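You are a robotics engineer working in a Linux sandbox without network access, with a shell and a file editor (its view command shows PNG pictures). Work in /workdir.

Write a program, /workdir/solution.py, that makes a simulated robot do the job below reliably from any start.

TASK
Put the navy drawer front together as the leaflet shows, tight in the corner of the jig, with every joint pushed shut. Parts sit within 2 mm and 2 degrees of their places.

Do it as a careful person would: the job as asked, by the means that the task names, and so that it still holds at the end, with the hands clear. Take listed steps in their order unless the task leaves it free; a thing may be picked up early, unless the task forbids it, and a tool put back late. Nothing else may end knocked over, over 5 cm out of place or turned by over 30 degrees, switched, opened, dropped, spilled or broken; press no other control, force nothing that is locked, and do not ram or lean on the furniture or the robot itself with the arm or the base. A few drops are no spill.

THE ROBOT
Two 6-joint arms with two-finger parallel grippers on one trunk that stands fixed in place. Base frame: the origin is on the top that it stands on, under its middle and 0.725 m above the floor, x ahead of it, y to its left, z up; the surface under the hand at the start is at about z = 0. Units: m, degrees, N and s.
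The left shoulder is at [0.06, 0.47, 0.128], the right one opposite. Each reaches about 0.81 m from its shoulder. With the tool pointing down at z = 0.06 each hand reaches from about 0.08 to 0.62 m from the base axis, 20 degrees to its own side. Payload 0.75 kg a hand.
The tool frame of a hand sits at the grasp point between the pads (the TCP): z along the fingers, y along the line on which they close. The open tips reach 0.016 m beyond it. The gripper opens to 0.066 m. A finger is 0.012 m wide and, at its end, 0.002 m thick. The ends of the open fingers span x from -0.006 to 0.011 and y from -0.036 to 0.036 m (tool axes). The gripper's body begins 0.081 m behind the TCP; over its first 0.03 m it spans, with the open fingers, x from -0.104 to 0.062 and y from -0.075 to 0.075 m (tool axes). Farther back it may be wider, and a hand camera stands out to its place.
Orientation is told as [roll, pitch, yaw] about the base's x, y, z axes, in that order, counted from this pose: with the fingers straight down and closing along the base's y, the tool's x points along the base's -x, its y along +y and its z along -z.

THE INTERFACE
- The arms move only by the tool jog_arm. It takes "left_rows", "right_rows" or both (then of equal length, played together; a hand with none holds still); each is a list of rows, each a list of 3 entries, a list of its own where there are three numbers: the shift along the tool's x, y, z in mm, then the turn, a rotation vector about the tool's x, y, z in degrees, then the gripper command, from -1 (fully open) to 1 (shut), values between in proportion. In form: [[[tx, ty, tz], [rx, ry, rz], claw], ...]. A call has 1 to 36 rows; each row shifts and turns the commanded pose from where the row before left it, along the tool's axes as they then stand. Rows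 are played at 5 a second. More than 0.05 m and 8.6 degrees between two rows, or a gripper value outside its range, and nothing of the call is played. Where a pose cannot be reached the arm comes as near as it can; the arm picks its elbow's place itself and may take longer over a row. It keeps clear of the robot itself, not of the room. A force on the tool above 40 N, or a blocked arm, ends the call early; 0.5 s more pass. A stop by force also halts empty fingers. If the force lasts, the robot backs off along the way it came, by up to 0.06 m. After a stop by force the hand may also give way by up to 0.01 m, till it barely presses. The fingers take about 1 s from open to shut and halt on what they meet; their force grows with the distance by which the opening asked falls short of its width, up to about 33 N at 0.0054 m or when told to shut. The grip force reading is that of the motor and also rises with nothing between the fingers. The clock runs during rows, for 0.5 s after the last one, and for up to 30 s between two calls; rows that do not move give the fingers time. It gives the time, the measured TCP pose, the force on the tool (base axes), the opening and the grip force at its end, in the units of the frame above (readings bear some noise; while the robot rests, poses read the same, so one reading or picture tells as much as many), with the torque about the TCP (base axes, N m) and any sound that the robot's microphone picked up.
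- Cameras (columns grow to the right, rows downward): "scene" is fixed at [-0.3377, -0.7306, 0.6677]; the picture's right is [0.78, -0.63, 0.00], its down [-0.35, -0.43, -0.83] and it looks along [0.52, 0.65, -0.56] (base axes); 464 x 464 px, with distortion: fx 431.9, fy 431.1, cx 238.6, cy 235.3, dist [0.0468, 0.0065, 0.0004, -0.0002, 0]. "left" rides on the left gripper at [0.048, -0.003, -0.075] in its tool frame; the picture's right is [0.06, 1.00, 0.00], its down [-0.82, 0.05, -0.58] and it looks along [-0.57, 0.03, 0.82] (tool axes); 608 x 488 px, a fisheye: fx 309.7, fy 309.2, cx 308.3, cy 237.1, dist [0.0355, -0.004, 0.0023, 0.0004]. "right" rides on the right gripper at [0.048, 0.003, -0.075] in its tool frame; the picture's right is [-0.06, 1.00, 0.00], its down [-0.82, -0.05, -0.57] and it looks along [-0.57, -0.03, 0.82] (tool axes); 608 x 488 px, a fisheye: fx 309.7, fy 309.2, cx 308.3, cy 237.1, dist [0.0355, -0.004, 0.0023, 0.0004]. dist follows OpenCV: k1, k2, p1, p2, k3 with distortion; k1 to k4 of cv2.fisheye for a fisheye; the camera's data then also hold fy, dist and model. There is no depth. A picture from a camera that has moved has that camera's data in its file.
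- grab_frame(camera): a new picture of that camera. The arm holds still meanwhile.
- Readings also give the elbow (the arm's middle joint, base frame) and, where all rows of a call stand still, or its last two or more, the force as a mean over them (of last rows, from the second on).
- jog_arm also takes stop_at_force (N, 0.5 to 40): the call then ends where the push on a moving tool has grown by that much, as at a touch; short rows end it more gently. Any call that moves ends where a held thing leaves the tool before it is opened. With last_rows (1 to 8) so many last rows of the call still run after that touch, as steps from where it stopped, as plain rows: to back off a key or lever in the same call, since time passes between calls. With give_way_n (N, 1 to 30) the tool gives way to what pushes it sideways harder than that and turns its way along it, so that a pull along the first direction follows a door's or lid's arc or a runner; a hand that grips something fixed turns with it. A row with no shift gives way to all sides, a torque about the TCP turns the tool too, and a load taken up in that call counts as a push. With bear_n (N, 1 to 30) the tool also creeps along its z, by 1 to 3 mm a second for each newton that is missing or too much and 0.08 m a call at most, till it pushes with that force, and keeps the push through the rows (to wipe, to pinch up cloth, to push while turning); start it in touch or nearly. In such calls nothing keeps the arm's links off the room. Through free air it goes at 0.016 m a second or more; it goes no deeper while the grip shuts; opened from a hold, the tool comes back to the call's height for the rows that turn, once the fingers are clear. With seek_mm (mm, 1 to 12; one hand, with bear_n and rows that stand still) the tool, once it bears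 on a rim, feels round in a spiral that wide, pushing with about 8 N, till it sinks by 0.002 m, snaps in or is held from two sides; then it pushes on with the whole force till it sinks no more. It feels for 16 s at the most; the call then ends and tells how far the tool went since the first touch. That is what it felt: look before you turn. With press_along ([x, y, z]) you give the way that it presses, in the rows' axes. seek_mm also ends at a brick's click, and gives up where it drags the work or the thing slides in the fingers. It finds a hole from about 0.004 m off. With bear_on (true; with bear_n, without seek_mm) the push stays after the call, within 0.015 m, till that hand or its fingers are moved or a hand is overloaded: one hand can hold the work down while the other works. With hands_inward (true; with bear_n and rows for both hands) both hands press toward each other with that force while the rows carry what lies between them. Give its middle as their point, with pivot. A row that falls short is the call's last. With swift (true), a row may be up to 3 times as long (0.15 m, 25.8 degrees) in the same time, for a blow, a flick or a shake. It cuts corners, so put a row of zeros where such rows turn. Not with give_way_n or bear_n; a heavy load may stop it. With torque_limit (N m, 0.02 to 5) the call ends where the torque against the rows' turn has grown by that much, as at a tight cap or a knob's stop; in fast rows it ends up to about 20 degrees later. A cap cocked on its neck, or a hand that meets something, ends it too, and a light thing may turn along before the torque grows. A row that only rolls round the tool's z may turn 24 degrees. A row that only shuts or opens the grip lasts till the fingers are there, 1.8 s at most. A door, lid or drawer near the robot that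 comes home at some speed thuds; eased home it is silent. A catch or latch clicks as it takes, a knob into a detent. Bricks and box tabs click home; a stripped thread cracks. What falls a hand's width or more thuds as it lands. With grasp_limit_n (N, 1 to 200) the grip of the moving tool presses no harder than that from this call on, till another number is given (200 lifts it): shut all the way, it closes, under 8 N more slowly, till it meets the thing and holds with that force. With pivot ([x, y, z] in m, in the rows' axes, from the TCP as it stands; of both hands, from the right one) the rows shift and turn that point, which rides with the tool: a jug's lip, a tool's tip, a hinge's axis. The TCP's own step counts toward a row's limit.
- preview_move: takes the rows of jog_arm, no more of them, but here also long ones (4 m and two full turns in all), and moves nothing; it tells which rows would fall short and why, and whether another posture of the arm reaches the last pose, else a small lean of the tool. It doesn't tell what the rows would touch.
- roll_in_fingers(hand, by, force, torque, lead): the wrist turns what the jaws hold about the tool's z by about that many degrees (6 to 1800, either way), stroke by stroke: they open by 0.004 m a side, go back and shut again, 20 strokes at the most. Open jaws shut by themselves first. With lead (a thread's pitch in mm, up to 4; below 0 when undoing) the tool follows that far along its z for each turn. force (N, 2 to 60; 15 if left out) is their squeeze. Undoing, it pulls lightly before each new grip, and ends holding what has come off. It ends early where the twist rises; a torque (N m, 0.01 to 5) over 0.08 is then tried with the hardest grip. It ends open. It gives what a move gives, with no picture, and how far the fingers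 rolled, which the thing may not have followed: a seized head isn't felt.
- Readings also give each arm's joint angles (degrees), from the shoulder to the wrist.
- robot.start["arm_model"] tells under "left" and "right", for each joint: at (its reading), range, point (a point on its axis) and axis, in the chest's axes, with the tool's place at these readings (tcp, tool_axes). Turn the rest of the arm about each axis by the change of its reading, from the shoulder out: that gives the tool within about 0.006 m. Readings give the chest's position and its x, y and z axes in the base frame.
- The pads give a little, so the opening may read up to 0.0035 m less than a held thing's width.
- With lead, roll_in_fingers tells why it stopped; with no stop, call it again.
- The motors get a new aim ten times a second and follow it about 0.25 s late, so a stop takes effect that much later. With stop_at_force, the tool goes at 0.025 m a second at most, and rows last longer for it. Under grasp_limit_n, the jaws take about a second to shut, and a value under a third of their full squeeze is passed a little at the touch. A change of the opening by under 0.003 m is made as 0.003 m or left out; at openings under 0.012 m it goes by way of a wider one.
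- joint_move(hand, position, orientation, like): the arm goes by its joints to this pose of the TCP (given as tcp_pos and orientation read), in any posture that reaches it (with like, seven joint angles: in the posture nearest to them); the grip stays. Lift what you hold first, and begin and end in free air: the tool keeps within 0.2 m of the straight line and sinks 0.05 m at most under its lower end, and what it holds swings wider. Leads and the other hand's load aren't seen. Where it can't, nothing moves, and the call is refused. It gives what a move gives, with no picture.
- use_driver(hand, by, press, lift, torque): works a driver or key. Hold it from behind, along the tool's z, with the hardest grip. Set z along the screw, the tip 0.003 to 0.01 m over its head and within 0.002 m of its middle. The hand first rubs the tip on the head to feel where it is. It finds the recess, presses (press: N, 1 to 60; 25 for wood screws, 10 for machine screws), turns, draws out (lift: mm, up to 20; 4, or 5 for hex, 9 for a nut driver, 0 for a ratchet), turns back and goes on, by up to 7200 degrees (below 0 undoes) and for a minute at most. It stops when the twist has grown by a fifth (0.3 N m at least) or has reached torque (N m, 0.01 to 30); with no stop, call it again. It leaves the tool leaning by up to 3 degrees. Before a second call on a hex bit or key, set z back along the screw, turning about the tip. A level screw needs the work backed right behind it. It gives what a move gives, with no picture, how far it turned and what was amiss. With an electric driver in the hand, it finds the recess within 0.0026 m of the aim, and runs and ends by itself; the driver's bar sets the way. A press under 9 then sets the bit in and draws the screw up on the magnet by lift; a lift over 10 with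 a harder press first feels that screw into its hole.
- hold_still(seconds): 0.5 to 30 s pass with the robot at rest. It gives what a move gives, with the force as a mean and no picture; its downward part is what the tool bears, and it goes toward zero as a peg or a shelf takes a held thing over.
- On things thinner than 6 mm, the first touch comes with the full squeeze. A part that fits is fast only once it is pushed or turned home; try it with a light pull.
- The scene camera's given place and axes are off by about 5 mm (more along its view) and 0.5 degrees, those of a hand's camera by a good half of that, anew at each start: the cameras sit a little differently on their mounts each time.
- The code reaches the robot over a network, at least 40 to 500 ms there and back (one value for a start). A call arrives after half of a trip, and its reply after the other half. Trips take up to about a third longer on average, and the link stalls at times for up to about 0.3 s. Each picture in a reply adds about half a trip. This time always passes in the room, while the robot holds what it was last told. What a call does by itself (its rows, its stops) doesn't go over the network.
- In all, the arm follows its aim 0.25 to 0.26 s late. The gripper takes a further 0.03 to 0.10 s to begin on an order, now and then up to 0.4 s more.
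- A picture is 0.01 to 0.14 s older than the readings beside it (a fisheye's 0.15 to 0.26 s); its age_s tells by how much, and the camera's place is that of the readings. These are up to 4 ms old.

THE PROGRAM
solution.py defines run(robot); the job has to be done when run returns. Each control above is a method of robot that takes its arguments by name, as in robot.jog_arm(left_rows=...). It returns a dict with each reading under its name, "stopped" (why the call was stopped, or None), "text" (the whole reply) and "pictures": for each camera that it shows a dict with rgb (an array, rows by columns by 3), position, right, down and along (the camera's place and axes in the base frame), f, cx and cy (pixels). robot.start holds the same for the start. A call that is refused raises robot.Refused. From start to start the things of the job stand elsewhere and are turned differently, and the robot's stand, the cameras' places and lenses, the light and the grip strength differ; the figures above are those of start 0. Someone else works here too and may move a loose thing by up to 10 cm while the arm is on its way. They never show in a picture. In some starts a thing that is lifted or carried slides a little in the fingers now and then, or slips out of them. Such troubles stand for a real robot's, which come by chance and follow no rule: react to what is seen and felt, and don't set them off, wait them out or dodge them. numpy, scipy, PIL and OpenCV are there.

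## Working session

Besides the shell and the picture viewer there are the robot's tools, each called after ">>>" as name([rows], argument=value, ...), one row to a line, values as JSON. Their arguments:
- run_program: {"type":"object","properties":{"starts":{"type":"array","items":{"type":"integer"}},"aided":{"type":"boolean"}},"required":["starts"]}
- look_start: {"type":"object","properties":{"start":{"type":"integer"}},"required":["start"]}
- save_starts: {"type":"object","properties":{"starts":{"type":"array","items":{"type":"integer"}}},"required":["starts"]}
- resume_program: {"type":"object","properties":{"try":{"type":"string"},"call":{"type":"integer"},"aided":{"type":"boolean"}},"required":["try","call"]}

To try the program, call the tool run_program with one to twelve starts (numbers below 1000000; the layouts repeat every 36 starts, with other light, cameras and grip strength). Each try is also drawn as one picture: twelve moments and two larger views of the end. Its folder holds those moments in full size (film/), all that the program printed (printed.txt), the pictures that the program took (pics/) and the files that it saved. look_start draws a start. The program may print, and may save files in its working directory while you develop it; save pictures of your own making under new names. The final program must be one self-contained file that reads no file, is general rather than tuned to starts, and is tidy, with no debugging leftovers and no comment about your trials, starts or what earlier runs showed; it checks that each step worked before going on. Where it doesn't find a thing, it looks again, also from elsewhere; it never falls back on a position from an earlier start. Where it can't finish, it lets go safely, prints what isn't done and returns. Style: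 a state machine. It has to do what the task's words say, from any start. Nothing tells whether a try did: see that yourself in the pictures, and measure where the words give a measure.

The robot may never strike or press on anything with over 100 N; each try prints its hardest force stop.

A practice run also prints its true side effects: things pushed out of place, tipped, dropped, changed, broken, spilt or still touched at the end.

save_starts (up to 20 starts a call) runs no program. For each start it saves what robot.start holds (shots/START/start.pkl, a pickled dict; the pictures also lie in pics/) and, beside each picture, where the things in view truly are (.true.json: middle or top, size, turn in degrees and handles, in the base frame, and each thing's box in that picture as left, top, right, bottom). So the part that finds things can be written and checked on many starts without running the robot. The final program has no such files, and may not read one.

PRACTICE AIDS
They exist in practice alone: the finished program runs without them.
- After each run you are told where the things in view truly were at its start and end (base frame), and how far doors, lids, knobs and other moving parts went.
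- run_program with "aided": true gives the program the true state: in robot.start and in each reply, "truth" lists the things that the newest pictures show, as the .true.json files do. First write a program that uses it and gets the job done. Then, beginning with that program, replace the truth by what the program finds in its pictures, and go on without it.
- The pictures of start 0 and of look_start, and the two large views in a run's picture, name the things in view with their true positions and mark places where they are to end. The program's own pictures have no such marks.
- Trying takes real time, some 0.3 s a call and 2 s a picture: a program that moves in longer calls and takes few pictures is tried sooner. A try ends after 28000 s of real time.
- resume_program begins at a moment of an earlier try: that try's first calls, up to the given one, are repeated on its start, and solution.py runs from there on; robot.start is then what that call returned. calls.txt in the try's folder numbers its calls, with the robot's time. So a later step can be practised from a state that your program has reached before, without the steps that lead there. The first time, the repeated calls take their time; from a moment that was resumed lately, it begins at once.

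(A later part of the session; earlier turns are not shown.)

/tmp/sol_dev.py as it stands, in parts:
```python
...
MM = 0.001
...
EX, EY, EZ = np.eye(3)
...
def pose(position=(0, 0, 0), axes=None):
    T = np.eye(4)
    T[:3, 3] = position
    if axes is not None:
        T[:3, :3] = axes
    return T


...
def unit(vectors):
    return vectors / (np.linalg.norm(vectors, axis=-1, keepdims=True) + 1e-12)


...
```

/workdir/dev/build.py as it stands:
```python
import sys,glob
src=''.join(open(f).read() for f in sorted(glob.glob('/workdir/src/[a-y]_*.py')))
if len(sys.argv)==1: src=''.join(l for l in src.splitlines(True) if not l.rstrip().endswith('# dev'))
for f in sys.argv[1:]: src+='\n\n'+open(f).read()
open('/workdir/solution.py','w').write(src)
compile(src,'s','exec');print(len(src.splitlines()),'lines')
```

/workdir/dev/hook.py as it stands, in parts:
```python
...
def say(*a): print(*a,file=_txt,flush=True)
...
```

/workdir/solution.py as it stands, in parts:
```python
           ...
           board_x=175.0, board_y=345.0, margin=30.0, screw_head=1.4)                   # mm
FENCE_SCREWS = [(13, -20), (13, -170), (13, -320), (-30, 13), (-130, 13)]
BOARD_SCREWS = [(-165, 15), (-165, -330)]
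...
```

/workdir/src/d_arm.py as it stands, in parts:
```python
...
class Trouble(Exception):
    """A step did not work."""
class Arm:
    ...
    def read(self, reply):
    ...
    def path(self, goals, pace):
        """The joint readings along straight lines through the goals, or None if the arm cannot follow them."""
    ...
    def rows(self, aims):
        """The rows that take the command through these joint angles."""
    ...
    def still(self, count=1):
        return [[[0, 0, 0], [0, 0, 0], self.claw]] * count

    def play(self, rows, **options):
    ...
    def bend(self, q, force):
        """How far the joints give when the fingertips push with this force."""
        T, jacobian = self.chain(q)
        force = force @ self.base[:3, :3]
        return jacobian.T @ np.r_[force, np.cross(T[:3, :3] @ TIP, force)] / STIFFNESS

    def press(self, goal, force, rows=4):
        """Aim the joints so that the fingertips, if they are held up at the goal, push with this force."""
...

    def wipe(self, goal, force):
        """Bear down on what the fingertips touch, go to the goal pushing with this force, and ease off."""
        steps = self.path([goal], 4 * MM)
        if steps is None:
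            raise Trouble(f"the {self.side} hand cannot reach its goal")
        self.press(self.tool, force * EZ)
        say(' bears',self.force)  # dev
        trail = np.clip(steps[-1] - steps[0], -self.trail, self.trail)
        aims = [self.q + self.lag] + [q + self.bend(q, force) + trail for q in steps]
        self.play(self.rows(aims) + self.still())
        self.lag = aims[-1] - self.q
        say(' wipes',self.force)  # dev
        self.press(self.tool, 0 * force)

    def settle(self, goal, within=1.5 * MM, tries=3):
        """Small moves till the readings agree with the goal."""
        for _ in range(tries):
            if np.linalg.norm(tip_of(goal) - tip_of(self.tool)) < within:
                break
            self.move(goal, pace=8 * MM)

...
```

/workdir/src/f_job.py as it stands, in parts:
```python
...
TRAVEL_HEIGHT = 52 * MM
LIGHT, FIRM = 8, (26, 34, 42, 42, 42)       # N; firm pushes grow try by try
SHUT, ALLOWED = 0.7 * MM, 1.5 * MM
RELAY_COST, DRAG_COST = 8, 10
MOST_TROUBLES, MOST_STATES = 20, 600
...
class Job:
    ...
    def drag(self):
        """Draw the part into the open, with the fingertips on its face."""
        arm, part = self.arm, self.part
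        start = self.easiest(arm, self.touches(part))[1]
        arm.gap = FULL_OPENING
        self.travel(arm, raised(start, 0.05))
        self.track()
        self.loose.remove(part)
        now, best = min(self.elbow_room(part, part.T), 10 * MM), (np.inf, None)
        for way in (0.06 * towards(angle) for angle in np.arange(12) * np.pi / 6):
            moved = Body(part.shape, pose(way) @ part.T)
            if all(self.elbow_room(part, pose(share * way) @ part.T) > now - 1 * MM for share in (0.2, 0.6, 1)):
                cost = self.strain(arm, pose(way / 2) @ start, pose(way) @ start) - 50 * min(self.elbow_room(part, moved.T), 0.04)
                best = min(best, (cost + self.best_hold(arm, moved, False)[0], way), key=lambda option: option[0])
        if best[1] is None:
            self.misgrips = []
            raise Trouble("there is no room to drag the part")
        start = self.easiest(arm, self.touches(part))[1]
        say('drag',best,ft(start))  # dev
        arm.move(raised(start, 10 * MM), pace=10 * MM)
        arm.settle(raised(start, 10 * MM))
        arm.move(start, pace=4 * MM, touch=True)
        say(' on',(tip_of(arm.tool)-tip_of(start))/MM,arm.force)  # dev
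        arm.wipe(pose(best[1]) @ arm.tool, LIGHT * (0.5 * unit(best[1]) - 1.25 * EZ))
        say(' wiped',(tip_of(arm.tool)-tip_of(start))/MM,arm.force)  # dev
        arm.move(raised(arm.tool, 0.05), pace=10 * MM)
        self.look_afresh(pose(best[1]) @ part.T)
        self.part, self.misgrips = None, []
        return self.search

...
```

```bash
cd /workdir && for s in 233 234 269; do echo "## $s"; grep -B4 -A10 "^drag" runs/018_start$s/log.txt | grep "^\[('\|^drag\| on \|wiped\|options" | cut -c1-170; done; sed -n '/== 50[0-9] recover/,$p' runs/018_start269/log.txt | head -30 | cut -c1-170
```

```text
## 233
[('stile', array([ 220.6, -469.3,    0. ,   85.9]))]
options 8.1r-inspect 19.5r-relay 7.1r-drag
drag (np.float64(-2.0), array([0.1, 0. , 0. ])) [-198.4 -610.7   37.7   -4.8]
 on [ 0.6 -0.3 -0.6] [1.  1.1 2.1]
 wiped [61.3 -0.5 -2. ] [1.5 0.3 0.2]
[('stile', array([ 266.1, -463.7,    0. ,   65. ]))]
options 0.0r-inspect 8.0r-relay 10.0r-drag
## 234
[('stile', array([ 441.4, -538.2,    0. ,   56.6])), ('rail', array([523.2, 309.7,   0. , 168.6]))]
options 8.0l-relay 7.8l-drag
drag (np.float64(-2.0), array([0. , 0.1, 0. ])) [111.2 231.1  37.7 104.3]
 on [ 0.7 -0.3 -0.2] [ 1.8 -1.1  6.1]
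 wiped [30.7 45.6  0.2] [-4.6  0.9 -0.7]
[('rail', array([550.9, 352.3,   0. , 173.3])), ('stile', array([ 441.4, -538.2,    0. ,   56.6]))]
options 0.7l-inspect 5.0l-relay 7.0l-drag
## 269
[('stile', array([ 218.6, -468.6,   -0. ,   86. ]))]
options 8.5r-inspect 20.4r-relay 7.2r-drag
drag (np.float64(-2.0), array([0.1, 0. , 0. ])) [-196.1 -610.5   37.7   -4.9]
 on [-0.   0.2 -0.1] [-0.3  0.8  2.4]
 wiped [60.9 -0.7 -1. ] [ 1.4  0.1 -2.8]
[('stile', array([ 228.7, -467.9,    0. ,   81.3]))]
options 4.1r-inspect 14.6r-relay 10.0r-drag
[('stile', array([ 229.8, -467.9,    0. ,   81.3]))]
options 5.7r-inspect 14.6r-relay 4.0r-drag
drag (np.float64(-1.8940065393932286), array([ 0. , -0.1,  0. ])) [-185.7 -611.3   37.7   -9.4]
 on [0.  1.  0.3] [ 1.6 -0.5  3.1]
 wiped [ 27.9 -54.   -1.5] [-1.  -0.  -0.7]
[('stile', array([ 233.2, -474.7,    0. ,   81.5]))]
options 3.0r-inspect 13.9r-relay 10.0r-drag
[('stile', array([ 235.2, -473.6,   -0. ,   81.6]))]
options 5.4r-inspect 14.0r-relay 4.0r-drag
drag (np.float64(-1.8866410804702531), array([ 0. , -0.1,  0. ])) [-180.9 -617.1   37.7   -9.1]
 on [-0.1  1.  -0.6] [ 0.4 -0.7  3.2]
 wiped [ 30.  -53.   -2.6] [-1.2 -0.4 -0.5]
[('stile', array([ 238.2, -481.6,    0. ,   81.7]))]
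options 2.0r-inspect 11.9r-relay 10.0r-drag
== 508 recover
== 510 search
hint [ 239.2 -481.2    0.   -98.5]
== 512 search
== 512 choose
[('stile', array([ 238.9, -482.2,   -0. ,   81.7]))]
options 1.8r-inspect 11.7r-relay 7.0r-drag
== 512 inspect
bands -1.0 0.15369566 True
== 514 choose
[('stile', array([ 240.2, -482.3,   -0. ,  -98.3]))]
options 0.7r-grasp 10.3r-relay 6.0r-drag
== 514 grasp
hold True 1.7 [ 3.7  0.  21.8 -0. ] 0.0
hover [-0.5 -0.6 22.1]
down [-2.3 -0.7  0.3] [ 0.4 -0.2  2.6]
grip 48.300000000000004 26.3 [-0.4  2.3  6.1]
== 524 carry
load True 1.0 [-1.1  0.1 -0.2 -0.2  0.1  0.1] 48.300000000000004
load True 1.0 [ 0.2 -0.   0.1  0.  -0.   0. ] 48.300000000000004
== 528 set_down
load True 1.0 [ 0.4  0.  -0.1  0.1  0.1 -0. ] 48.300000000000004
load True 0.96 [ 0.5 -0.1 -0.4 -0.   0.1  0. ] 48.300000000000004
landed [-0.  -0.1  0.2 -0.   0.  -0. ] [-0.1  1.7  7.2]
== 534 check
  536 r jig 1 1.0 | 0 0.00 [-0.4 -0.   0.1] | 1 1.00 [0.  1.2 0. ] | 1 1.00 [-0.   0.7  0. ] | 1 1.00 [ 1.   0.9 -0. ] | 1 0.95 [ -8.  -20.1   0.1]
   measured [array([1, 1]), array([1, 1]), array([0, 1]), array([1, 1]), array([1, 1])]
== 536 push
shove right part 4 axis 0 force 8 [-160.6 -295.8   35.1   -0. ] to go [8.  8.1]
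  538 r jig 1 0.95 | 0 0.00 [-0.4 -0.   0.1] | 0 0.70 [-0. -0.  0.] | 0 1.00 [-0. -0.  0.] | 0 0.33 [-0. -0. -0.] | 1 1.00 [ -8.  -20.1   0.1]
```

```bash
cd /workdir && python3 - <<'E'
p='src/d_arm.py';s=open(p).read()
a=s.index("    def wipe(");b=s.index("    def settle(")
s=s[:a]+'''    def wipe(self, shift, newtons):
        """Bear down on what the fingertips touch till this push is felt, keep it through the shift, and ease off."""
        start, steps = self.tool, self.path([pose(shift) @ self.tool], 4 * MM)
        if steps is None:
            raise Trouble(f"the {self.side} hand cannot reach its goal")
        for push in newtons * np.arange(1, 2.1, 0.25):
            self.press(start, -push * EZ, 2)
            say(' bears',push,self.force)  # dev
            if self.force[2] > newtons:
                break
        force, trail = 0.4 * newtons * unit(shift) - push * EZ, np.clip(steps[-1] - steps[0], -self.trail, self.trail)
        aims = [self.q + self.lag] + [q + self.bend(q, force) + trail for q in steps]
        self.play(self.rows(aims) + self.still())
        self.lag = aims[-1] - self.q
        say(' wipes',self.force)  # dev
        self.press(self.tool, 0 * force)

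'''+s[b:]
open(p,'w').write(s)
p='src/f_job.py';s=open(p).read()
s=s.replace("arm.wipe(pose(best[1]) @ arm.tool, LIGHT * (0.5 * unit(best[1]) - 1.25 * EZ))","arm.wipe(best[1], DRAG_PUSH)")
s=s.replace("""LIGHT, FIRM = 8, (26, 34, 42, 42, 42)       # N; firm pushes grow try by try
""","""LIGHT, FIRM = 8, (26, 34, 42, 42, 42)       # N; firm pushes grow try by try
DRAG_PUSH = 12
""")
open(p,'w').write(s)
E
python3 dev/build.py dev/hook.py; cat dev/forces.py; python3 dev/forces.py runs/018_* 2>&1 | tail -30
```

```text
1737 lines
import sys,re,numpy as np
for d in sys.argv[1:]:
    print(d);row=None
    for l in open(d+'/log.txt'):
        n=[float(x) for x in re.findall(r'-?\d+\.?\d*',l)]
        if l.startswith('shove'):
            ax=int(n[1]);row=f"{l.split()[1][0]} p{int(n[0])} a{ax} go {n[-1]:4.1f}:" if n[2]>10 else None
        elif row and l.startswith(' slid'): row+=f" s{n[ax]:.1f}({-n[3+ax]:.0f})"
        elif row and l.startswith(' press'): row+=f" {n[0]:.0f}:{n[1+ax]:.1f}({-n[7+ax]:.0f})"
        elif row and 'STOP' in l: row+=' STOP'
        elif row and l.startswith(' back'): print(' ',row);row=None
  r p3 a1 go  5.8: s-5.6(14) 8:-5.6(3) 14:-4.6(10) 21:-0.2(13) 28:1.1(29) 34:1.3(34)
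  r p4 a1 go 18.7: s-1.4(7) 8:-0.6(4) 14:-0.6(11) 20:-0.6(20) 26:-0.4(21)
runs/018_start249
  r p1 a1 go  3.2: s-2.5(5) 8:-2.3(7) 14:-0.2(8) 19:1.2(18) 25:1.2(24) 31:1.1(27) 36:1.0(27) 42:1.1(30)
  r p2 a0 go 23.9: s-6.3(4) 8:-2.8(4) 14:1.8(10) 20:2.0(21) 26:2.0(20)
  r p2 a1 go 15.5: s-9.6(14) 8:-6.6(1) 14:-4.0(12) 20:1.1(16) 26:2.4(26)
  r p2 a0 go  0.2: s-1.9(4) 8:0.8(4) 14:1.7(13) 21:1.7(18) 28:1.7(22) 34:1.7(22)
  l p0 a0 go  0.8: s-1.7(3) 8:-1.4(9) 14:-1.1(14) 20:-0.6(20) 26:-0.6(24)
  r p3 a0 go 19.9: s-7.2(6) 8:-5.5(4) 14:1.0(10) 20:1.1(20) 26:1.2(20)
  r p3 a1 go  8.5: s-6.9(12) 8:-5.6(2) 14:-3.1(6) 21:0.8(16) 28:1.0(27) 34:1.1(29)
  r p3 a0 go -0.6: s-0.7(5) 8:1.5(8) 14:1.7(15) 21:2.3(19) 28:2.3(22) 34:2.4(23)
  r p4 a1 go 18.8: s-1.0(5) 8:-0.5(8) 14:-0.4(12) 20:-0.4(20) 26:-0.4(24)
runs/018_start269
  r p1 a1 go  1.8: s-1.0(6) 8:-1.0(5) 14:1.7(11) 19:1.6(18) 25:1.4(26) 31:1.2(33) 36:1.1(34) 42:1.1(31)
  r p2 a0 go 23.2: s-6.0(8) 8:0.7(2) 14:2.0(15) 20:1.9(21) 26:1.9(22)
  r p2 a1 go  6.2: s-5.1(10) 8:-4.8(5) 14:-2.6(8) 21:1.6(16) 28:1.7(29) 34:1.8(36)
  r p3 a0 go 19.5: s-8.2(6) 8:-6.4(4) 14:0.1(9) 20:0.4(18) 26:0.4(18)
  r p3 a1 go 18.3: s-8.0(15) 8:-4.9(2) 14:-4.7(11) 20:-1.1(18) 26:1.6(23)
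  r p3 a0 go -0.9: s-1.3(3) 8:0.9(7) 14:1.1(13) 21:1.3(18) 28:1.3(22) 34:1.3(23)
  r p4 a1 go 20.7: s-1.2(6) 8:-1.0(7) 14:-1.0(14) 20:-0.7(16) 26:-0.7(25)
runs/018_start305
  r p1 a1 go  4.2: s-3.5(8) 8:-3.6(4) 14:-2.9(12) 21:-0.0(17) 28:1.0(24) 34:1.2(34)
  r p2 a0 go 22.2: s-5.8(6) 8:-5.3(4) 14:1.4(10) 20:1.5(18) 26:1.6(19)
  r p2 a1 go 16.6: s-12.5(18) 8:-8.5(1) 14:-4.7(11) 20:-1.9(20) 26:2.0(26)
  r p2 a0 go -0.5: s-1.2(4) 8:1.2(6) 14:2.1(14) 21:2.1(19) 28:2.2(23) 34:2.2(23)
  r p3 a0 go 20.9: s-6.9(5) 8:-4.4(6) 14:1.5(12) 20:1.5(21) 26:1.5(21)
  r p3 a1 go 20.8: s-9.5(13) 8:-7.0(-0) 14:-5.7(7) 20:-3.3(14) 26:-1.9(23)
  r p3 a0 go -0.5: s-1.8(4) 8:0.8(7) 14:1.0(14) 21:1.1(21) 28:1.1(22) 34:1.2(22)
  r p3 a1 go  3.4: s-2.3(8) 8:-2.4(5) 14:-2.4(11) 21:-1.6(16) 28:0.6(23) 34:0.7(34)
  r p4 a1 go 19.1: s-0.8(4) 8:-0.5(6) 14:-0.5(14) 20:-0.5(17) 26:-0.5(21)
```

>>> run_program(starts=[341,377,413,270,306,289,290,291,292,293,294,295])

```text
start 341: the program ran to its end; ended at 634 s after 373 calls; force stops 0; side effects: none; picture: runs/019_start341/film.png
truly, at the start (base frame, m): short stile middle [0.209, -0.469, 0.01], turned -95.0 degrees; short stile middle [0.387, 0.268, 0.01], turned 155.0 degrees; long rail middle [0.454, 0.428, 0.01], turned -20.0 degrees; long rail middle [0.335, -0.264, 0.01], turned -5.0 degrees; center panel middle [0.413, -0.367, 0.006], turned -2.0 degrees; leaflet middle [0.62, -0.062, 0.133], turned -84.0 degrees
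truly, at the end (base frame, m): short stile middle [0.34, -0.135, 0.022], turned 0.0 degrees; short stile middle [0.339, 0.116, 0.022], turned 180.0 degrees; long rail middle [0.386, -0.01, 0.022], turned 90.0 degrees; long rail middle [0.295, -0.01, 0.022], turned -90.0 degrees; center panel middle [0.34, -0.009, 0.018], turned -90.0 degrees
The drawer front is together in the corner of the jig.

start 377: the program ran to its end; ended at 698 s after 377 calls; force stops 0; side effects: none; picture: runs/019_start377/film.png
truly, at the start (base frame, m): short stile middle [0.209, -0.469, 0.01], turned -95.0 degrees; short stile middle [0.387, 0.268, 0.01], turned 155.0 degrees; long rail middle [0.454, 0.428, 0.01], turned -20.0 degrees; long rail middle [0.335, -0.264, 0.01], turned -5.0 degrees; center panel middle [0.413, -0.367, 0.006], turned -2.0 degrees; leaflet middle [0.62, -0.062, 0.133], turned -84.0 degrees
truly, at the end (base frame, m): short stile middle [0.34, -0.135, 0.022], turned 0.0 degrees; short stile middle [0.34, 0.116, 0.022], turned -180.0 degrees; long rail middle [0.386, -0.01, 0.022], turned 90.0 degrees; long rail middle [0.295, -0.01, 0.022], turned -90.0 degrees; center panel middle [0.341, -0.01, 0.018], turned 90.0 degrees
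The drawer front is together in the corner of the jig.

start 413: the program ran to its end; ended at 708 s after 403 calls; force stops 0; side effects: none; picture: runs/019_start413/film.png
truly, at the start (base frame, m): short stile middle [0.209, -0.469, 0.01], turned -95.0 degrees; short stile middle [0.387, 0.268, 0.01], turned 155.0 degrees; long rail middle [0.454, 0.428, 0.01], turned -20.0 degrees; long rail middle [0.335, -0.264, 0.01], turned -5.0 degrees; center panel middle [0.413, -0.367, 0.006], turned -2.0 degrees; leaflet middle [0.62, -0.062, 0.133], turned -84.0 degrees
truly, at the end (base frame, m): short stile middle [0.339, -0.135, 0.022], turned 0.0 degrees; short stile middle [0.34, 0.116, 0.022], turned 180.0 degrees; long rail middle [0.386, -0.01, 0.022], turned 90.0 degrees; long rail middle [0.296, -0.01, 0.022], turned -90.0 degrees; center panel middle [0.341, -0.009, 0.018], turned -90.0 degrees
The drawer front is together in the corner of the jig.

start 270: the program ran to its end; ended at 658 s after 365 calls; force stops 0; side effects: none; picture: runs/019_start270/film.png
truly, at the start (base frame, m): short stile middle [0.448, -0.532, 0.01], turned 57.0 degrees; short stile middle [0.374, 0.207, 0.01], turned 156.0 degrees; long rail middle [0.521, 0.319, 0.01], turned -11.0 degrees; long rail middle [0.397, -0.322, 0.01], turned -2.0 degrees; center panel middle [0.351, -0.406, 0.006], turned 0.0 degrees; leaflet middle [0.616, 0.014, 0.133], turned -95.0 degrees
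truly, at the end (base frame, m): short stile middle [0.34, -0.185, 0.022], turned 0.0 degrees; short stile middle [0.34, 0.066, 0.022], turned 180.0 degrees; long rail middle [0.295, -0.06, 0.022], turned -90.0 degrees; long rail middle [0.386, -0.06, 0.022], turned 90.0 degrees; center panel middle [0.341, -0.059, 0.018], turned 90.0 degrees
The drawer front is together in the corner of the jig.

start 306: the program ran to its end; ended at 576 s after 342 calls; force stops 0; side effects: none; picture: runs/019_start306/film.png
truly, at the start (base frame, m): short stile middle [0.448, -0.532, 0.01], turned 57.0 degrees; short stile middle [0.374, 0.207, 0.01], turned 156.0 degrees; long rail middle [0.521, 0.319, 0.01], turned -11.0 degrees; long rail middle [0.397, -0.322, 0.01], turned -2.0 degrees; center panel middle [0.351, -0.406, 0.006], turned 0.0 degrees; leaflet middle [0.616, 0.014, 0.133], turned -95.0 degrees
truly, at the end (base frame, m): short stile middle [0.34, -0.185, 0.022], turned 0.0 degrees; short stile middle [0.34, 0.066, 0.022], turned -180.0 degrees; long rail middle [0.295, -0.06, 0.022], turned -90.0 degrees; long rail middle [0.386, -0.06, 0.022], turned 90.0 degrees; center panel middle [0.341, -0.059, 0.018], turned 90.0 degrees
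The drawer front is together in the corner of the jig.

start 289: the program ran to its end; ended at 758 s after 418 calls; force stops 1, the hardest at 40 N; side effects: none; picture: runs/019_start289/film.png
truly, at the start (base frame, m): short stile middle [0.403, -0.399, 0.01], turned -133.0 degrees; short stile middle [0.368, 0.358, 0.01], turned 160.0 degrees; long rail middle [0.295, 0.498, 0.01], turned -30.0 degrees; long rail middle [0.376, -0.174, 0.01], turned 0.0 degrees; center panel middle [0.293, -0.258, 0.006], turned 6.0 degrees; leaflet middle [0.602, 0.106, 0.133], turned -90.0 degrees
truly, at the end (base frame, m): short stile middle [0.34, -0.035, 0.022], turned 0.0 degrees; short stile middle [0.34, 0.216, 0.022], turned 180.0 degrees; long rail middle [0.386, 0.09, 0.022], turned 90.0 degrees; long rail middle [0.295, 0.09, 0.022], turned -90.0 degrees; center panel middle [0.34, 0.091, 0.018], turned 90.0 degrees
The drawer front is together in the corner of the jig.

start 290: the program ran to its end; ended at 745 s after 407 calls; force stops 0; side effects: none; picture: runs/019_start290/film.png
truly, at the start (base frame, m): short stile middle [0.299, -0.454, 0.01], turned -168.0 degrees; short stile middle [0.231, 0.261, 0.01], turned 180.0 degrees; long rail middle [0.254, 0.337, 0.01], turned 177.0 degrees; long rail middle [0.253, -0.219, 0.01], turned 3.0 degrees; center panel middle [0.31, -0.308, 0.006], turned -6.0 degrees; leaflet middle [0.652, 0.141, 0.133], turned -90.0 degrees
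truly, at the end (base frame, m): short stile middle [0.34, -0.086, 0.022], turned 0.0 degrees; short stile middle [0.34, 0.165, 0.022], turned 180.0 degrees; long rail middle [0.386, 0.04, 0.022], turned 90.0 degrees; long rail middle [0.296, 0.039, 0.022], turned -90.0 degrees; center panel middle [0.341, 0.04, 0.018], turned 90.0 degrees
The drawer front is together in the corner of the jig.

start 291: the program ran to its end; ended at 565 s after 328 calls; force stops 0; side effects: none; picture: runs/019_start291/film.png
truly, at the start (base frame, m): short stile middle [0.221, -0.283, 0.01], turned 45.0 degrees; short stile middle [0.331, 0.353, 0.01], turned 4.0 degrees; long rail middle [0.29, 0.49, 0.01], turned -37.0 degrees; long rail middle [0.312, -0.154, 0.01], turned 0.0 degrees; center panel middle [0.504, -0.277, 0.006], turned 5.0 degrees; leaflet middle [0.614, 0.098, 0.133], turned -90.0 degrees
truly, at the end (base frame, m): short stile middle [0.34, -0.035, 0.022], turned 0.0 degrees; short stile middle [0.339, 0.216, 0.022], turned -180.0 degrees; long rail middle [0.386, 0.09, 0.022], turned 90.0 degrees; long rail middle [0.296, 0.09, 0.022], turned -90.0 degrees; center panel middle [0.341, 0.091, 0.018], turned 90.0 degrees
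The drawer front is together in the corner of the jig.

start 292: the program ran to its end; ended at 664 s after 348 calls; force stops 0; side effects: none; picture: runs/019_start292/film.png
truly, at the start (base frame, m): short stile middle [0.259, -0.375, 0.01], turned -170.0 degrees; short stile middle [0.389, 0.334, 0.01], turned 179.0 degrees; long rail middle [0.443, 0.508, 0.01], turned -106.0 degrees; long rail middle [0.357, -0.171, 0.01], turned -3.0 degrees; center panel middle [0.378, -0.282, 0.006], turned -6.0 degrees; leaflet middle [0.586, 0.152, 0.133], turned -91.0 degrees
truly, at the end (base frame, m): short stile middle [0.34, -0.035, 0.022], turned 0.0 degrees; short stile middle [0.34, 0.216, 0.022], turned -180.0 degrees; long rail middle [0.386, 0.09, 0.022], turned 90.0 degrees; long rail middle [0.296, 0.09, 0.022], turned -90.0 degrees; center panel middle [0.341, 0.091, 0.018], turned 90.0 degrees; leaflet middle [0.586, 0.152, 0.133], turned -91.0 degrees
The drawer front is together in the corner of the jig.

start 293: the program ran to its end; ended at 597 s after 352 calls; force stops 0; side effects: none; picture: runs/019_start293/film.png
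truly, at the start (base frame, m): short stile middle [0.279, -0.512, 0.01], turned 51.0 degrees; short stile middle [0.207, 0.216, 0.01], turned 18.0 degrees; long rail middle [0.23, 0.377, 0.01], turned 51.0 degrees; long rail middle [0.227, -0.259, 0.01], turned -176.0 degrees; center panel middle [0.367, -0.343, 0.006], turned -2.0 degrees; leaflet middle [0.622, -0.077, 0.133], turned -98.0 degrees
truly, at the end (base frame, m): short stile middle [0.34, -0.135, 0.022], turned 0.0 degrees; short stile middle [0.34, 0.116, 0.022], turned -180.0 degrees; long rail middle [0.385, -0.01, 0.022], turned 90.0 degrees; long rail middle [0.295, -0.01, 0.022], turned -90.0 degrees; center panel middle [0.34, -0.009, 0.018], turned 90.0 degrees
The drawer front is together in the corner of the jig.

start 294: the program ran to its end; ended at 743 s after 375 calls; force stops 0; side effects: none; picture: runs/019_start294/film.png
truly, at the start (base frame, m): short stile middle [0.39, -0.478, 0.01], turned 138.0 degrees; short stile middle [0.33, 0.255, 0.01], turned -175.0 degrees; long rail middle [0.441, 0.361, 0.01], turned -163.0 degrees; long rail middle [0.351, -0.264, 0.01], turned 6.0 degrees; center panel middle [0.355, -0.348, 0.006], turned 1.0 degrees; leaflet middle [0.606, 0.039, 0.133], turned -87.0 degrees
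truly, at the end (base frame, m): short stile middle [0.34, -0.136, 0.022], turned 0.0 degrees; short stile middle [0.34, 0.115, 0.022], turned 180.0 degrees; long rail middle [0.386, -0.01, 0.022], turned 90.0 degrees; long rail middle [0.296, -0.01, 0.022], turned -90.0 degrees; center panel middle [0.341, -0.01, 0.018], turned 90.0 degrees
The drawer front is together in the corner of the jig.

start 295: the program ran to its end; ended at 770 s after 400 calls; force stops 0; side effects: none; picture: runs/019_start295/film.png
truly, at the start (base frame, m): short stile middle [0.221, -0.512, 0.01], turned 70.0 degrees; short stile middle [0.26, 0.261, 0.01], turned -153.0 degrees; long rail middle [0.325, 0.383, 0.01], turned -4.0 degrees; long rail middle [0.353, -0.271, 0.01], turned -2.0 degrees; center panel middle [0.282, -0.378, 0.006], turned 3.0 degrees; leaflet middle [0.589, -0.048, 0.133], turned -90.0 degrees
truly, at the end (base frame, m): short stile middle [0.34, -0.136, 0.022], turned 0.0 degrees; short stile middle [0.34, 0.116, 0.022], turned -180.0 degrees; long rail middle [0.386, -0.01, 0.022], turned 90.0 degrees; long rail middle [0.295, -0.01, 0.022], turned -90.0 degrees; center panel middle [0.34, -0.009, 0.018], turned 90.0 degrees
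The drawer front is together in the corner of the jig.
```

```bash
cd /workdir; for d in runs/019_*; do echo "## $d $(grep -c '^==' $d/log.txt) states"; grep -h "TROUBLE\|^drag\| bears\| wipes\| wiped\|^handy\|STOP.*force" $d/log.txt | cut -c1-130; done; for s in 341 377 413 270 306; do echo "## $s"; grep -B4 -A12 "^drag" runs/019_start$s/log.txt | grep "^\[('" | cut -c1-170; done; grep -B14 -A4 "STOP.*force" runs/019_start289/log.txt | cut -c1-170
```

```text
## runs/019_start270 88 states
TROUBLE 90 the part is not where it was
TROUBLE 108 stopped in row 6 (right hand): the held thing left the tool; the commanded pose is now the measured one
drag (np.float64(-2.0), array([0. , 0.1, 0. ])) [111.8 232.2  37.7 104.3]
 bears 12.0 [-1.4  0.7  5.3]
 bears 15.0 [-1.4  0.1  9.4]
 bears 18.0 [ 1.7 -0.5 14.4]
 wipes [-9.8 -3.2 12.7]
 wiped [27.5 45.9  0.1] [-0.1  0.5 -1.1]
## runs/019_start289 88 states
TROUBLE 133 the far rail is not where it was put
TROUBLE 151 stopped in row 4 (left hand): the held thing left the tool; the commanded pose is now the measured one
  STOP 285 stopped in row 5 (right hand): the force on the tool passed its limit at 40 N (the readings are from after the stop); t
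## runs/019_start290 73 states
## runs/019_start291 69 states
TROUBLE 33 the part is not where it was
## runs/019_start292 68 states
## runs/019_start293 78 states
TROUBLE 38 the part is not where it was
## runs/019_start294 74 states
## runs/019_start295 91 states
TROUBLE 34 the part is not where it was
TROUBLE 295 the fingers did not get down beside the part
TROUBLE 314 the fingers did not get down beside the part
drag (np.float64(-1.8893412383984047), array([ 0. , -0.1,  0. ])) [-186.4 -653.9   37.7  -19.9]
 bears 12.0 [-0.2  1.3  4.2]
 bears 15.0 [ 1.3 -0.5  5. ]
 bears 18.0 [ 2.9 -0.1  7.3]
 bears 21.0 [ 1.9 -1.6  9.3]
 bears 24.0 [ 0.4  0.3 14.1]
 wipes [-9.4 12.3 25.8]
 wiped [ 30.3 -47.6  -0.9] [-1.1  2.   2.2]
## runs/019_start306 72 states
drag (np.float64(-2.0), array([0. , 0.1, 0. ])) [113.9 232.3  37.7 104.3]
 bears 12.0 [-1.  -0.4 12. ]
 bears 15.0 [ 2.  -1.7 14.9]
 wipes [-8.2 -4.3 15.5]
 wiped [27.2 46.2  0.4] [1.2 0.4 1. ]
## runs/019_start341 85 states
TROUBLE 169 stopped in row 17 (right hand): the held thing left the tool; the commanded pose is now the measured one
TROUBLE 306 the fingers did not get down beside the part
drag (np.float64(-2.0), array([0.1, 0. , 0. ])) [-196.7 -610.2   37.7   -4.8]
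 bears 12.0 [ 1.   0.9 13.2]
 wipes [-7.1 -0.9  5.6]
 wiped [61.7  0.8 -0.4] [ 2.  -0.4 -1.2]
## runs/019_start377 80 states
TROUBLE 306 the fingers did not get down beside the part
drag (np.float64(-2.0), array([0.1, 0. , 0. ])) [-197.3 -609.7   37.7   -4.8]
 bears 12.0 [-0.2  2.  11.7]
 bears 15.0 [-0.1 -0.5 17.2]
 wipes [-4.3 -0.1  3.9]
 wiped [62.1 -2.  -0.4] [ 3.2  0.5 -0.8]
## runs/019_start413 90 states
TROUBLE 38 the part is not where it was
TROUBLE 334 the fingers did not get down beside the part
drag (np.float64(-2.0), array([0.1, 0. , 0. ])) [-196.9 -609.6   37.7   -4.8]
 bears 12.0 [3.1 1.9 8.8]
 bears 15.0 [ 1.5  0.5 11.7]
 bears 18.0 [ 0.2  1.6 16.5]
 wipes [-10.1  -0.1  15.6]
 wiped [58.2 -0.3 -2.3] [-0.2  0.6 -0.3]
## 341
[('stile', array([ 217.8, -469.8,    0. ,   85.9]))]
[('stile', array([ 266.6, -467.8,    0. ,  103.8]))]
## 377
[('stile', array([ 216.5, -469.2,   -0. ,   85.8]))]
[('stile', array([ 238.1, -465.5,   -0. ,   74.9]))]
## 413
[('stile', array([ 217.9, -468.7,   -0. ,   85.8]))]
[('stile', array([ 275.8, -467.8,    0. ,   86.5]))]
## 270
[('stile', array([ 442. , -537.8,   -0. ,   56.5])), ('rail', array([525.1, 310.5,   0. , 168.6]))]
[('rail', array([550. , 353.9,   0. , 170. ])), ('stile', array([ 442. , -537.8,   -0. ,   56.5]))]
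## 306
[('stile', array([ 444. , -537.4,    0. ,   56.6])), ('rail', array([527.7, 310.1,  -0. , 168.7]))]
[('rail', array([552., 356.,   0., 171.])), ('stile', array([ 444. , -537.4,    0. ,   56.6]))]
 back [ -3.  -14.   -3.9] [ 5.1  8.1 -1.3]
== 271 check
  273 r jig 1 0.98 | 1 1.00 [-0.   0.7  0.2] | 0 0.76 [-0.4 -1.3  0.7] | 1 1.00 [ 0.3 -6.4 -0. ]
   measured [array([0, 0]), array([0, 0]), array([1, 1])]
== 273 push
shove right part 2 axis 1 force 42 [ -70.  -278.5   35.1   90. ] to go [6.4 6.5]
  275 r jig 1 0.99 | 1 1.00 [-0.  -0.   0.2] | 0 0.79 [-0.4 -1.3  0.7] | 1 1.00 [ 0.  -6.4 -0. ]
 before [ 0.4  0.4 -1.1] [0.3 1.1 1.7]
 slid [ 4.4 -6.3 -0.3] [ -4.7 -11.1   1.7]
 press 8 [ 4.7 -6.2 -0.5] [-0.5 -0.  -0.3] [ 5.1 -2.2  1.4]
 press 14 [ 4.2 -5.8 -0.4] [-0.3 -0.1 -0.5] [ 1.8 -9.3 -0.6]
 press 19 [1.1 0.3 0.9] [ 0.6 -0.  -0.5] [ -0.1 -12.9  -2.4]
 press 25 [2.1 1.  3.8] [ 0.6 -0.2 -0.6] [ -4.2 -25.6  -1.7]
 press 31 [2.8 1.3 5. ] [ 0.5 -0.4 -0.4] [ -2.5 -30.   -0.3]
  STOP 285 stopped in row 5 (right hand): the force on the tool passed its limit at 40 N (the readings are from after the stop); the commanded pose is now the measured on
 eased [ 6.4  4.1 10.1] [ 3.3  5.2 -1.9]
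 back [ 7.7  2.1 23.3] [ 4.7  7.5 -1.1]
== 288 check
  290 r jig 1 0.98 | 1 1.00 [-0.1  0.6  0.1] | 1 1.00 [-0.5  1.7  0.8] | 1 1.00 [-0.3  0.3 -0.1]
```

```bash
cd /workdir && python3 dev/build.py && grep -n "say(\|report\|fmt\|CALL\|# dev\|open(\|truth\|print(\|\.last\b\|TODO" solution.py; python3 - <<'E'
import ast,collections,re
src=open('/workdir/solution.py').read();t=ast.parse(src)
load=collections.Counter()
for n in ast.walk(t):
    if isinstance(n,ast.Name) and isinstance(n.ctx,ast.Load): load[n.id]+=1
    if isinstance(n,ast.Attribute) and isinstance(n.ctx,ast.Load): load[n.attr]+=1
for n in ast.walk(t):
    if isinstance(n,(ast.FunctionDef,ast.ClassDef)) and not load[n.name]: print('unused def',n.name)
    if isinstance(n,ast.Attribute) and isinstance(n.ctx,ast.Store) and not load[n.attr]: print('unused attr',n.attr,n.lineno)
for n in t.body:
    if isinstance(n,ast.Assign):
        for x in ast.walk(n):
            if isinstance(x,ast.Name) and isinstance(x.ctx,ast.Store) and not load[x.id]: print('unused const',x.id)
for f in ast.walk(t):
    if isinstance(f,ast.FunctionDef):
        l={x.id for x in ast.walk(f) if isinstance(x,ast.Name) and isinstance(x.ctx,ast.Load)}
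        for x in ast.walk(f):
            if isinstance(x,ast.Name) and isinstance(x.ctx,ast.Store) and x.id not in l and x.id!='_': print('unused local',f.name,x.id,x.lineno)
        for a in f.args.args:
            if a.arg not in l: print('unused arg',f.name,a.arg)
L=src.splitlines()
for i in range(1,len(L)-1):
    if L[i]==L[i-1]=='' and L[i+1].startswith(' '): print('double blank',i)
print(max(map(len,L)),sum(len(l)>130 for l in L))
for k in re.findall(r'(\w+)=\d',src[src.index('DIM = '):src.index('FENCE_SCREWS')]):
    if f'"{k}"' not in src: print('unused dim',k)
E
grep -n "#" solution.py | cut -c1-170
```

```text
1666 lines
953:    def is_open(self, T):
1331:            if visits < 2 and self.room.is_open(T) and all(apart(T, part.T) > 0.04 for part in self.loose):
1634:        print("The drawer front is together in the corner of the jig.")
1641:        print("Not done:", "; ".join(left) or "the last check of the joints")
unused def __init__
unused def __init__
unused def __init__
unused def __init__
unused def __init__
unused def __init__
unused def __init__
unused local __init__ green 257
unused local __init__ green 260
unused arg routes self
unused arg side_pose self
unused arg touches self
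double blank 1140
146 8
15:# ---------------------------------------------------------------- poses
93:# ---------------------------------------------------------------- shapes
94:# A part's frame lies in the middle of its underside, x along it, the groove on +y.
95:# The jig's frame lies on the bench under the inner corner, x ahead, y to the left.
99:           board_x=175.0, board_y=345.0, margin=30.0, screw_head=1.4)                   # mm
103:DARK, PALE, CREASE = 0, 1, 2        # how an edge looks: navy on wood, fence on board, navy on navy
184:        self.rows = self.error = self.good = self.spread = None     # edge points and doubt, from the last fit
187:        self.target = None                                          # its place, once it lies in the jig
188:        self.measured = np.zeros(2, bool)                           # in x and y, since the last push
196:# ---------------------------------------------------------------- pictures
198:# The outline of a finger in tool axes; y counts outward from its pad.
487:# ---------------------------------------------------------------- arms
490:TRAIL = np.array([0.27, 0.58, 0.58, 0.36, 0.23, 0.44]) * DEG    # friction keeps a joint this far behind its command
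491:SAG = np.array([0, 2.2, 2.2, 0, 0, 0]) * DEG                    # per metre of lever
492:STIFFNESS = np.array([80, 250, 260, 78, 135, 30])                # N m a radian
494:MOST_BEND = 6.3 * DEG                                           # a joint held farther from its aim counts as blocked
497:TIP = np.array([3.7, 0, 18]) * MM                               # the middle between the fingertips, in tool axes
542:    # kinematics, in the robot's base frame
576:    # where the hand truly is
638:    # motion
769:# ---------------------------------------------------------------- finding things
917:# ---------------------------------------------------------------- keeping clear
969:# ---------------------------------------------------------------- the job
1000:BEHIND_FENCE = pose((2 * DIM["fence_w"] * MM, -DIM["far_l"] * MM / 2, 0))      # kept clear of, if no leaflet shows
1002:LIGHT, FIRM = 8, (26, 34, 42, 42, 42)       # N; firm pushes grow try by try
1011:              (-10, 0.06, 0.075, 3), (5, 0.08, 0.072, 3.5), (20, 0.10, 0.072, 4)]       # lean, way back, height, cost
1051:        self.misgrips = []                  # the hand's poses in the grasps that failed since the last good one
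1053:        self.held = self.landing = None     # the part's pose in the hand, and where it is to be set down
1054:        self.direct = True                  # whether that is at its place, or only at a handier spot
1055:        self.troubles = self.setbacks = 0   # in all, and since the last grasp
1064:    # seeing
1142:    # moving
1235:    # planning a hold
1283:    # states
```

```bash
cd /workdir && awk 'length>130{print FILENAME":"FNR": "$0}' src/*.py | grep -v "# dev$"
```

```text
src/e_find.py:16:     for pick in [~on_end & (sign * points[:, 1] > 0) for sign in (1, -1)] + [on_end & (sign * points[:, 0] > 0) for sign in (1, -1)]:
src/e_find.py:32:     return sample(image, uv)[:, (sample(view.free, uv).min(0) > 0.99) & ~blocked(view.T[:3, 3], points[0] - 1.5 * MM * EZ, scenery)]
src/e_find.py:74:                 score = inner - 0.4 * (outer - cv2.boxFilter(np.maximum(turned, 0), -1, tuple(int(n) for n in size), normalize=False))
src/e_find.py:142:         line, ends = (cv2.boxFilter(white, -1, (int(length / cell), 3), normalize=False) / 3 for length in (LEAFLET_LENGTH, 1.3 * LEAFLET_LENGTH))
src/f_job.py:157:             return [self.jig, *self.built] + [old for old in self.loose if apart(old.T, T) > 0.08 or abs(old.T[:3, 1] @ T[:3, 0]) > 0.35]
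src/f_job.py:268:             return [(cost + 15 * (1 - arm.sees(tool, rim)) + abs(wrap(heading_of(tool) - facing)) / 5, tool) for cost, tool in poses]
src/f_job.py:290:                 tried = sum(np.exp(-np.sum((offset(T, other) / ([30 * MM] * 3 + [20 * DEG] * 3)) ** 2)) for other in self.misgrips)
src/f_job.py:355:             arm.mount, match = fit_mount([View(picture, arm.mount, FULL_OPENING) for picture in pictures], FULL_OPENING, arm.given_mount)
```

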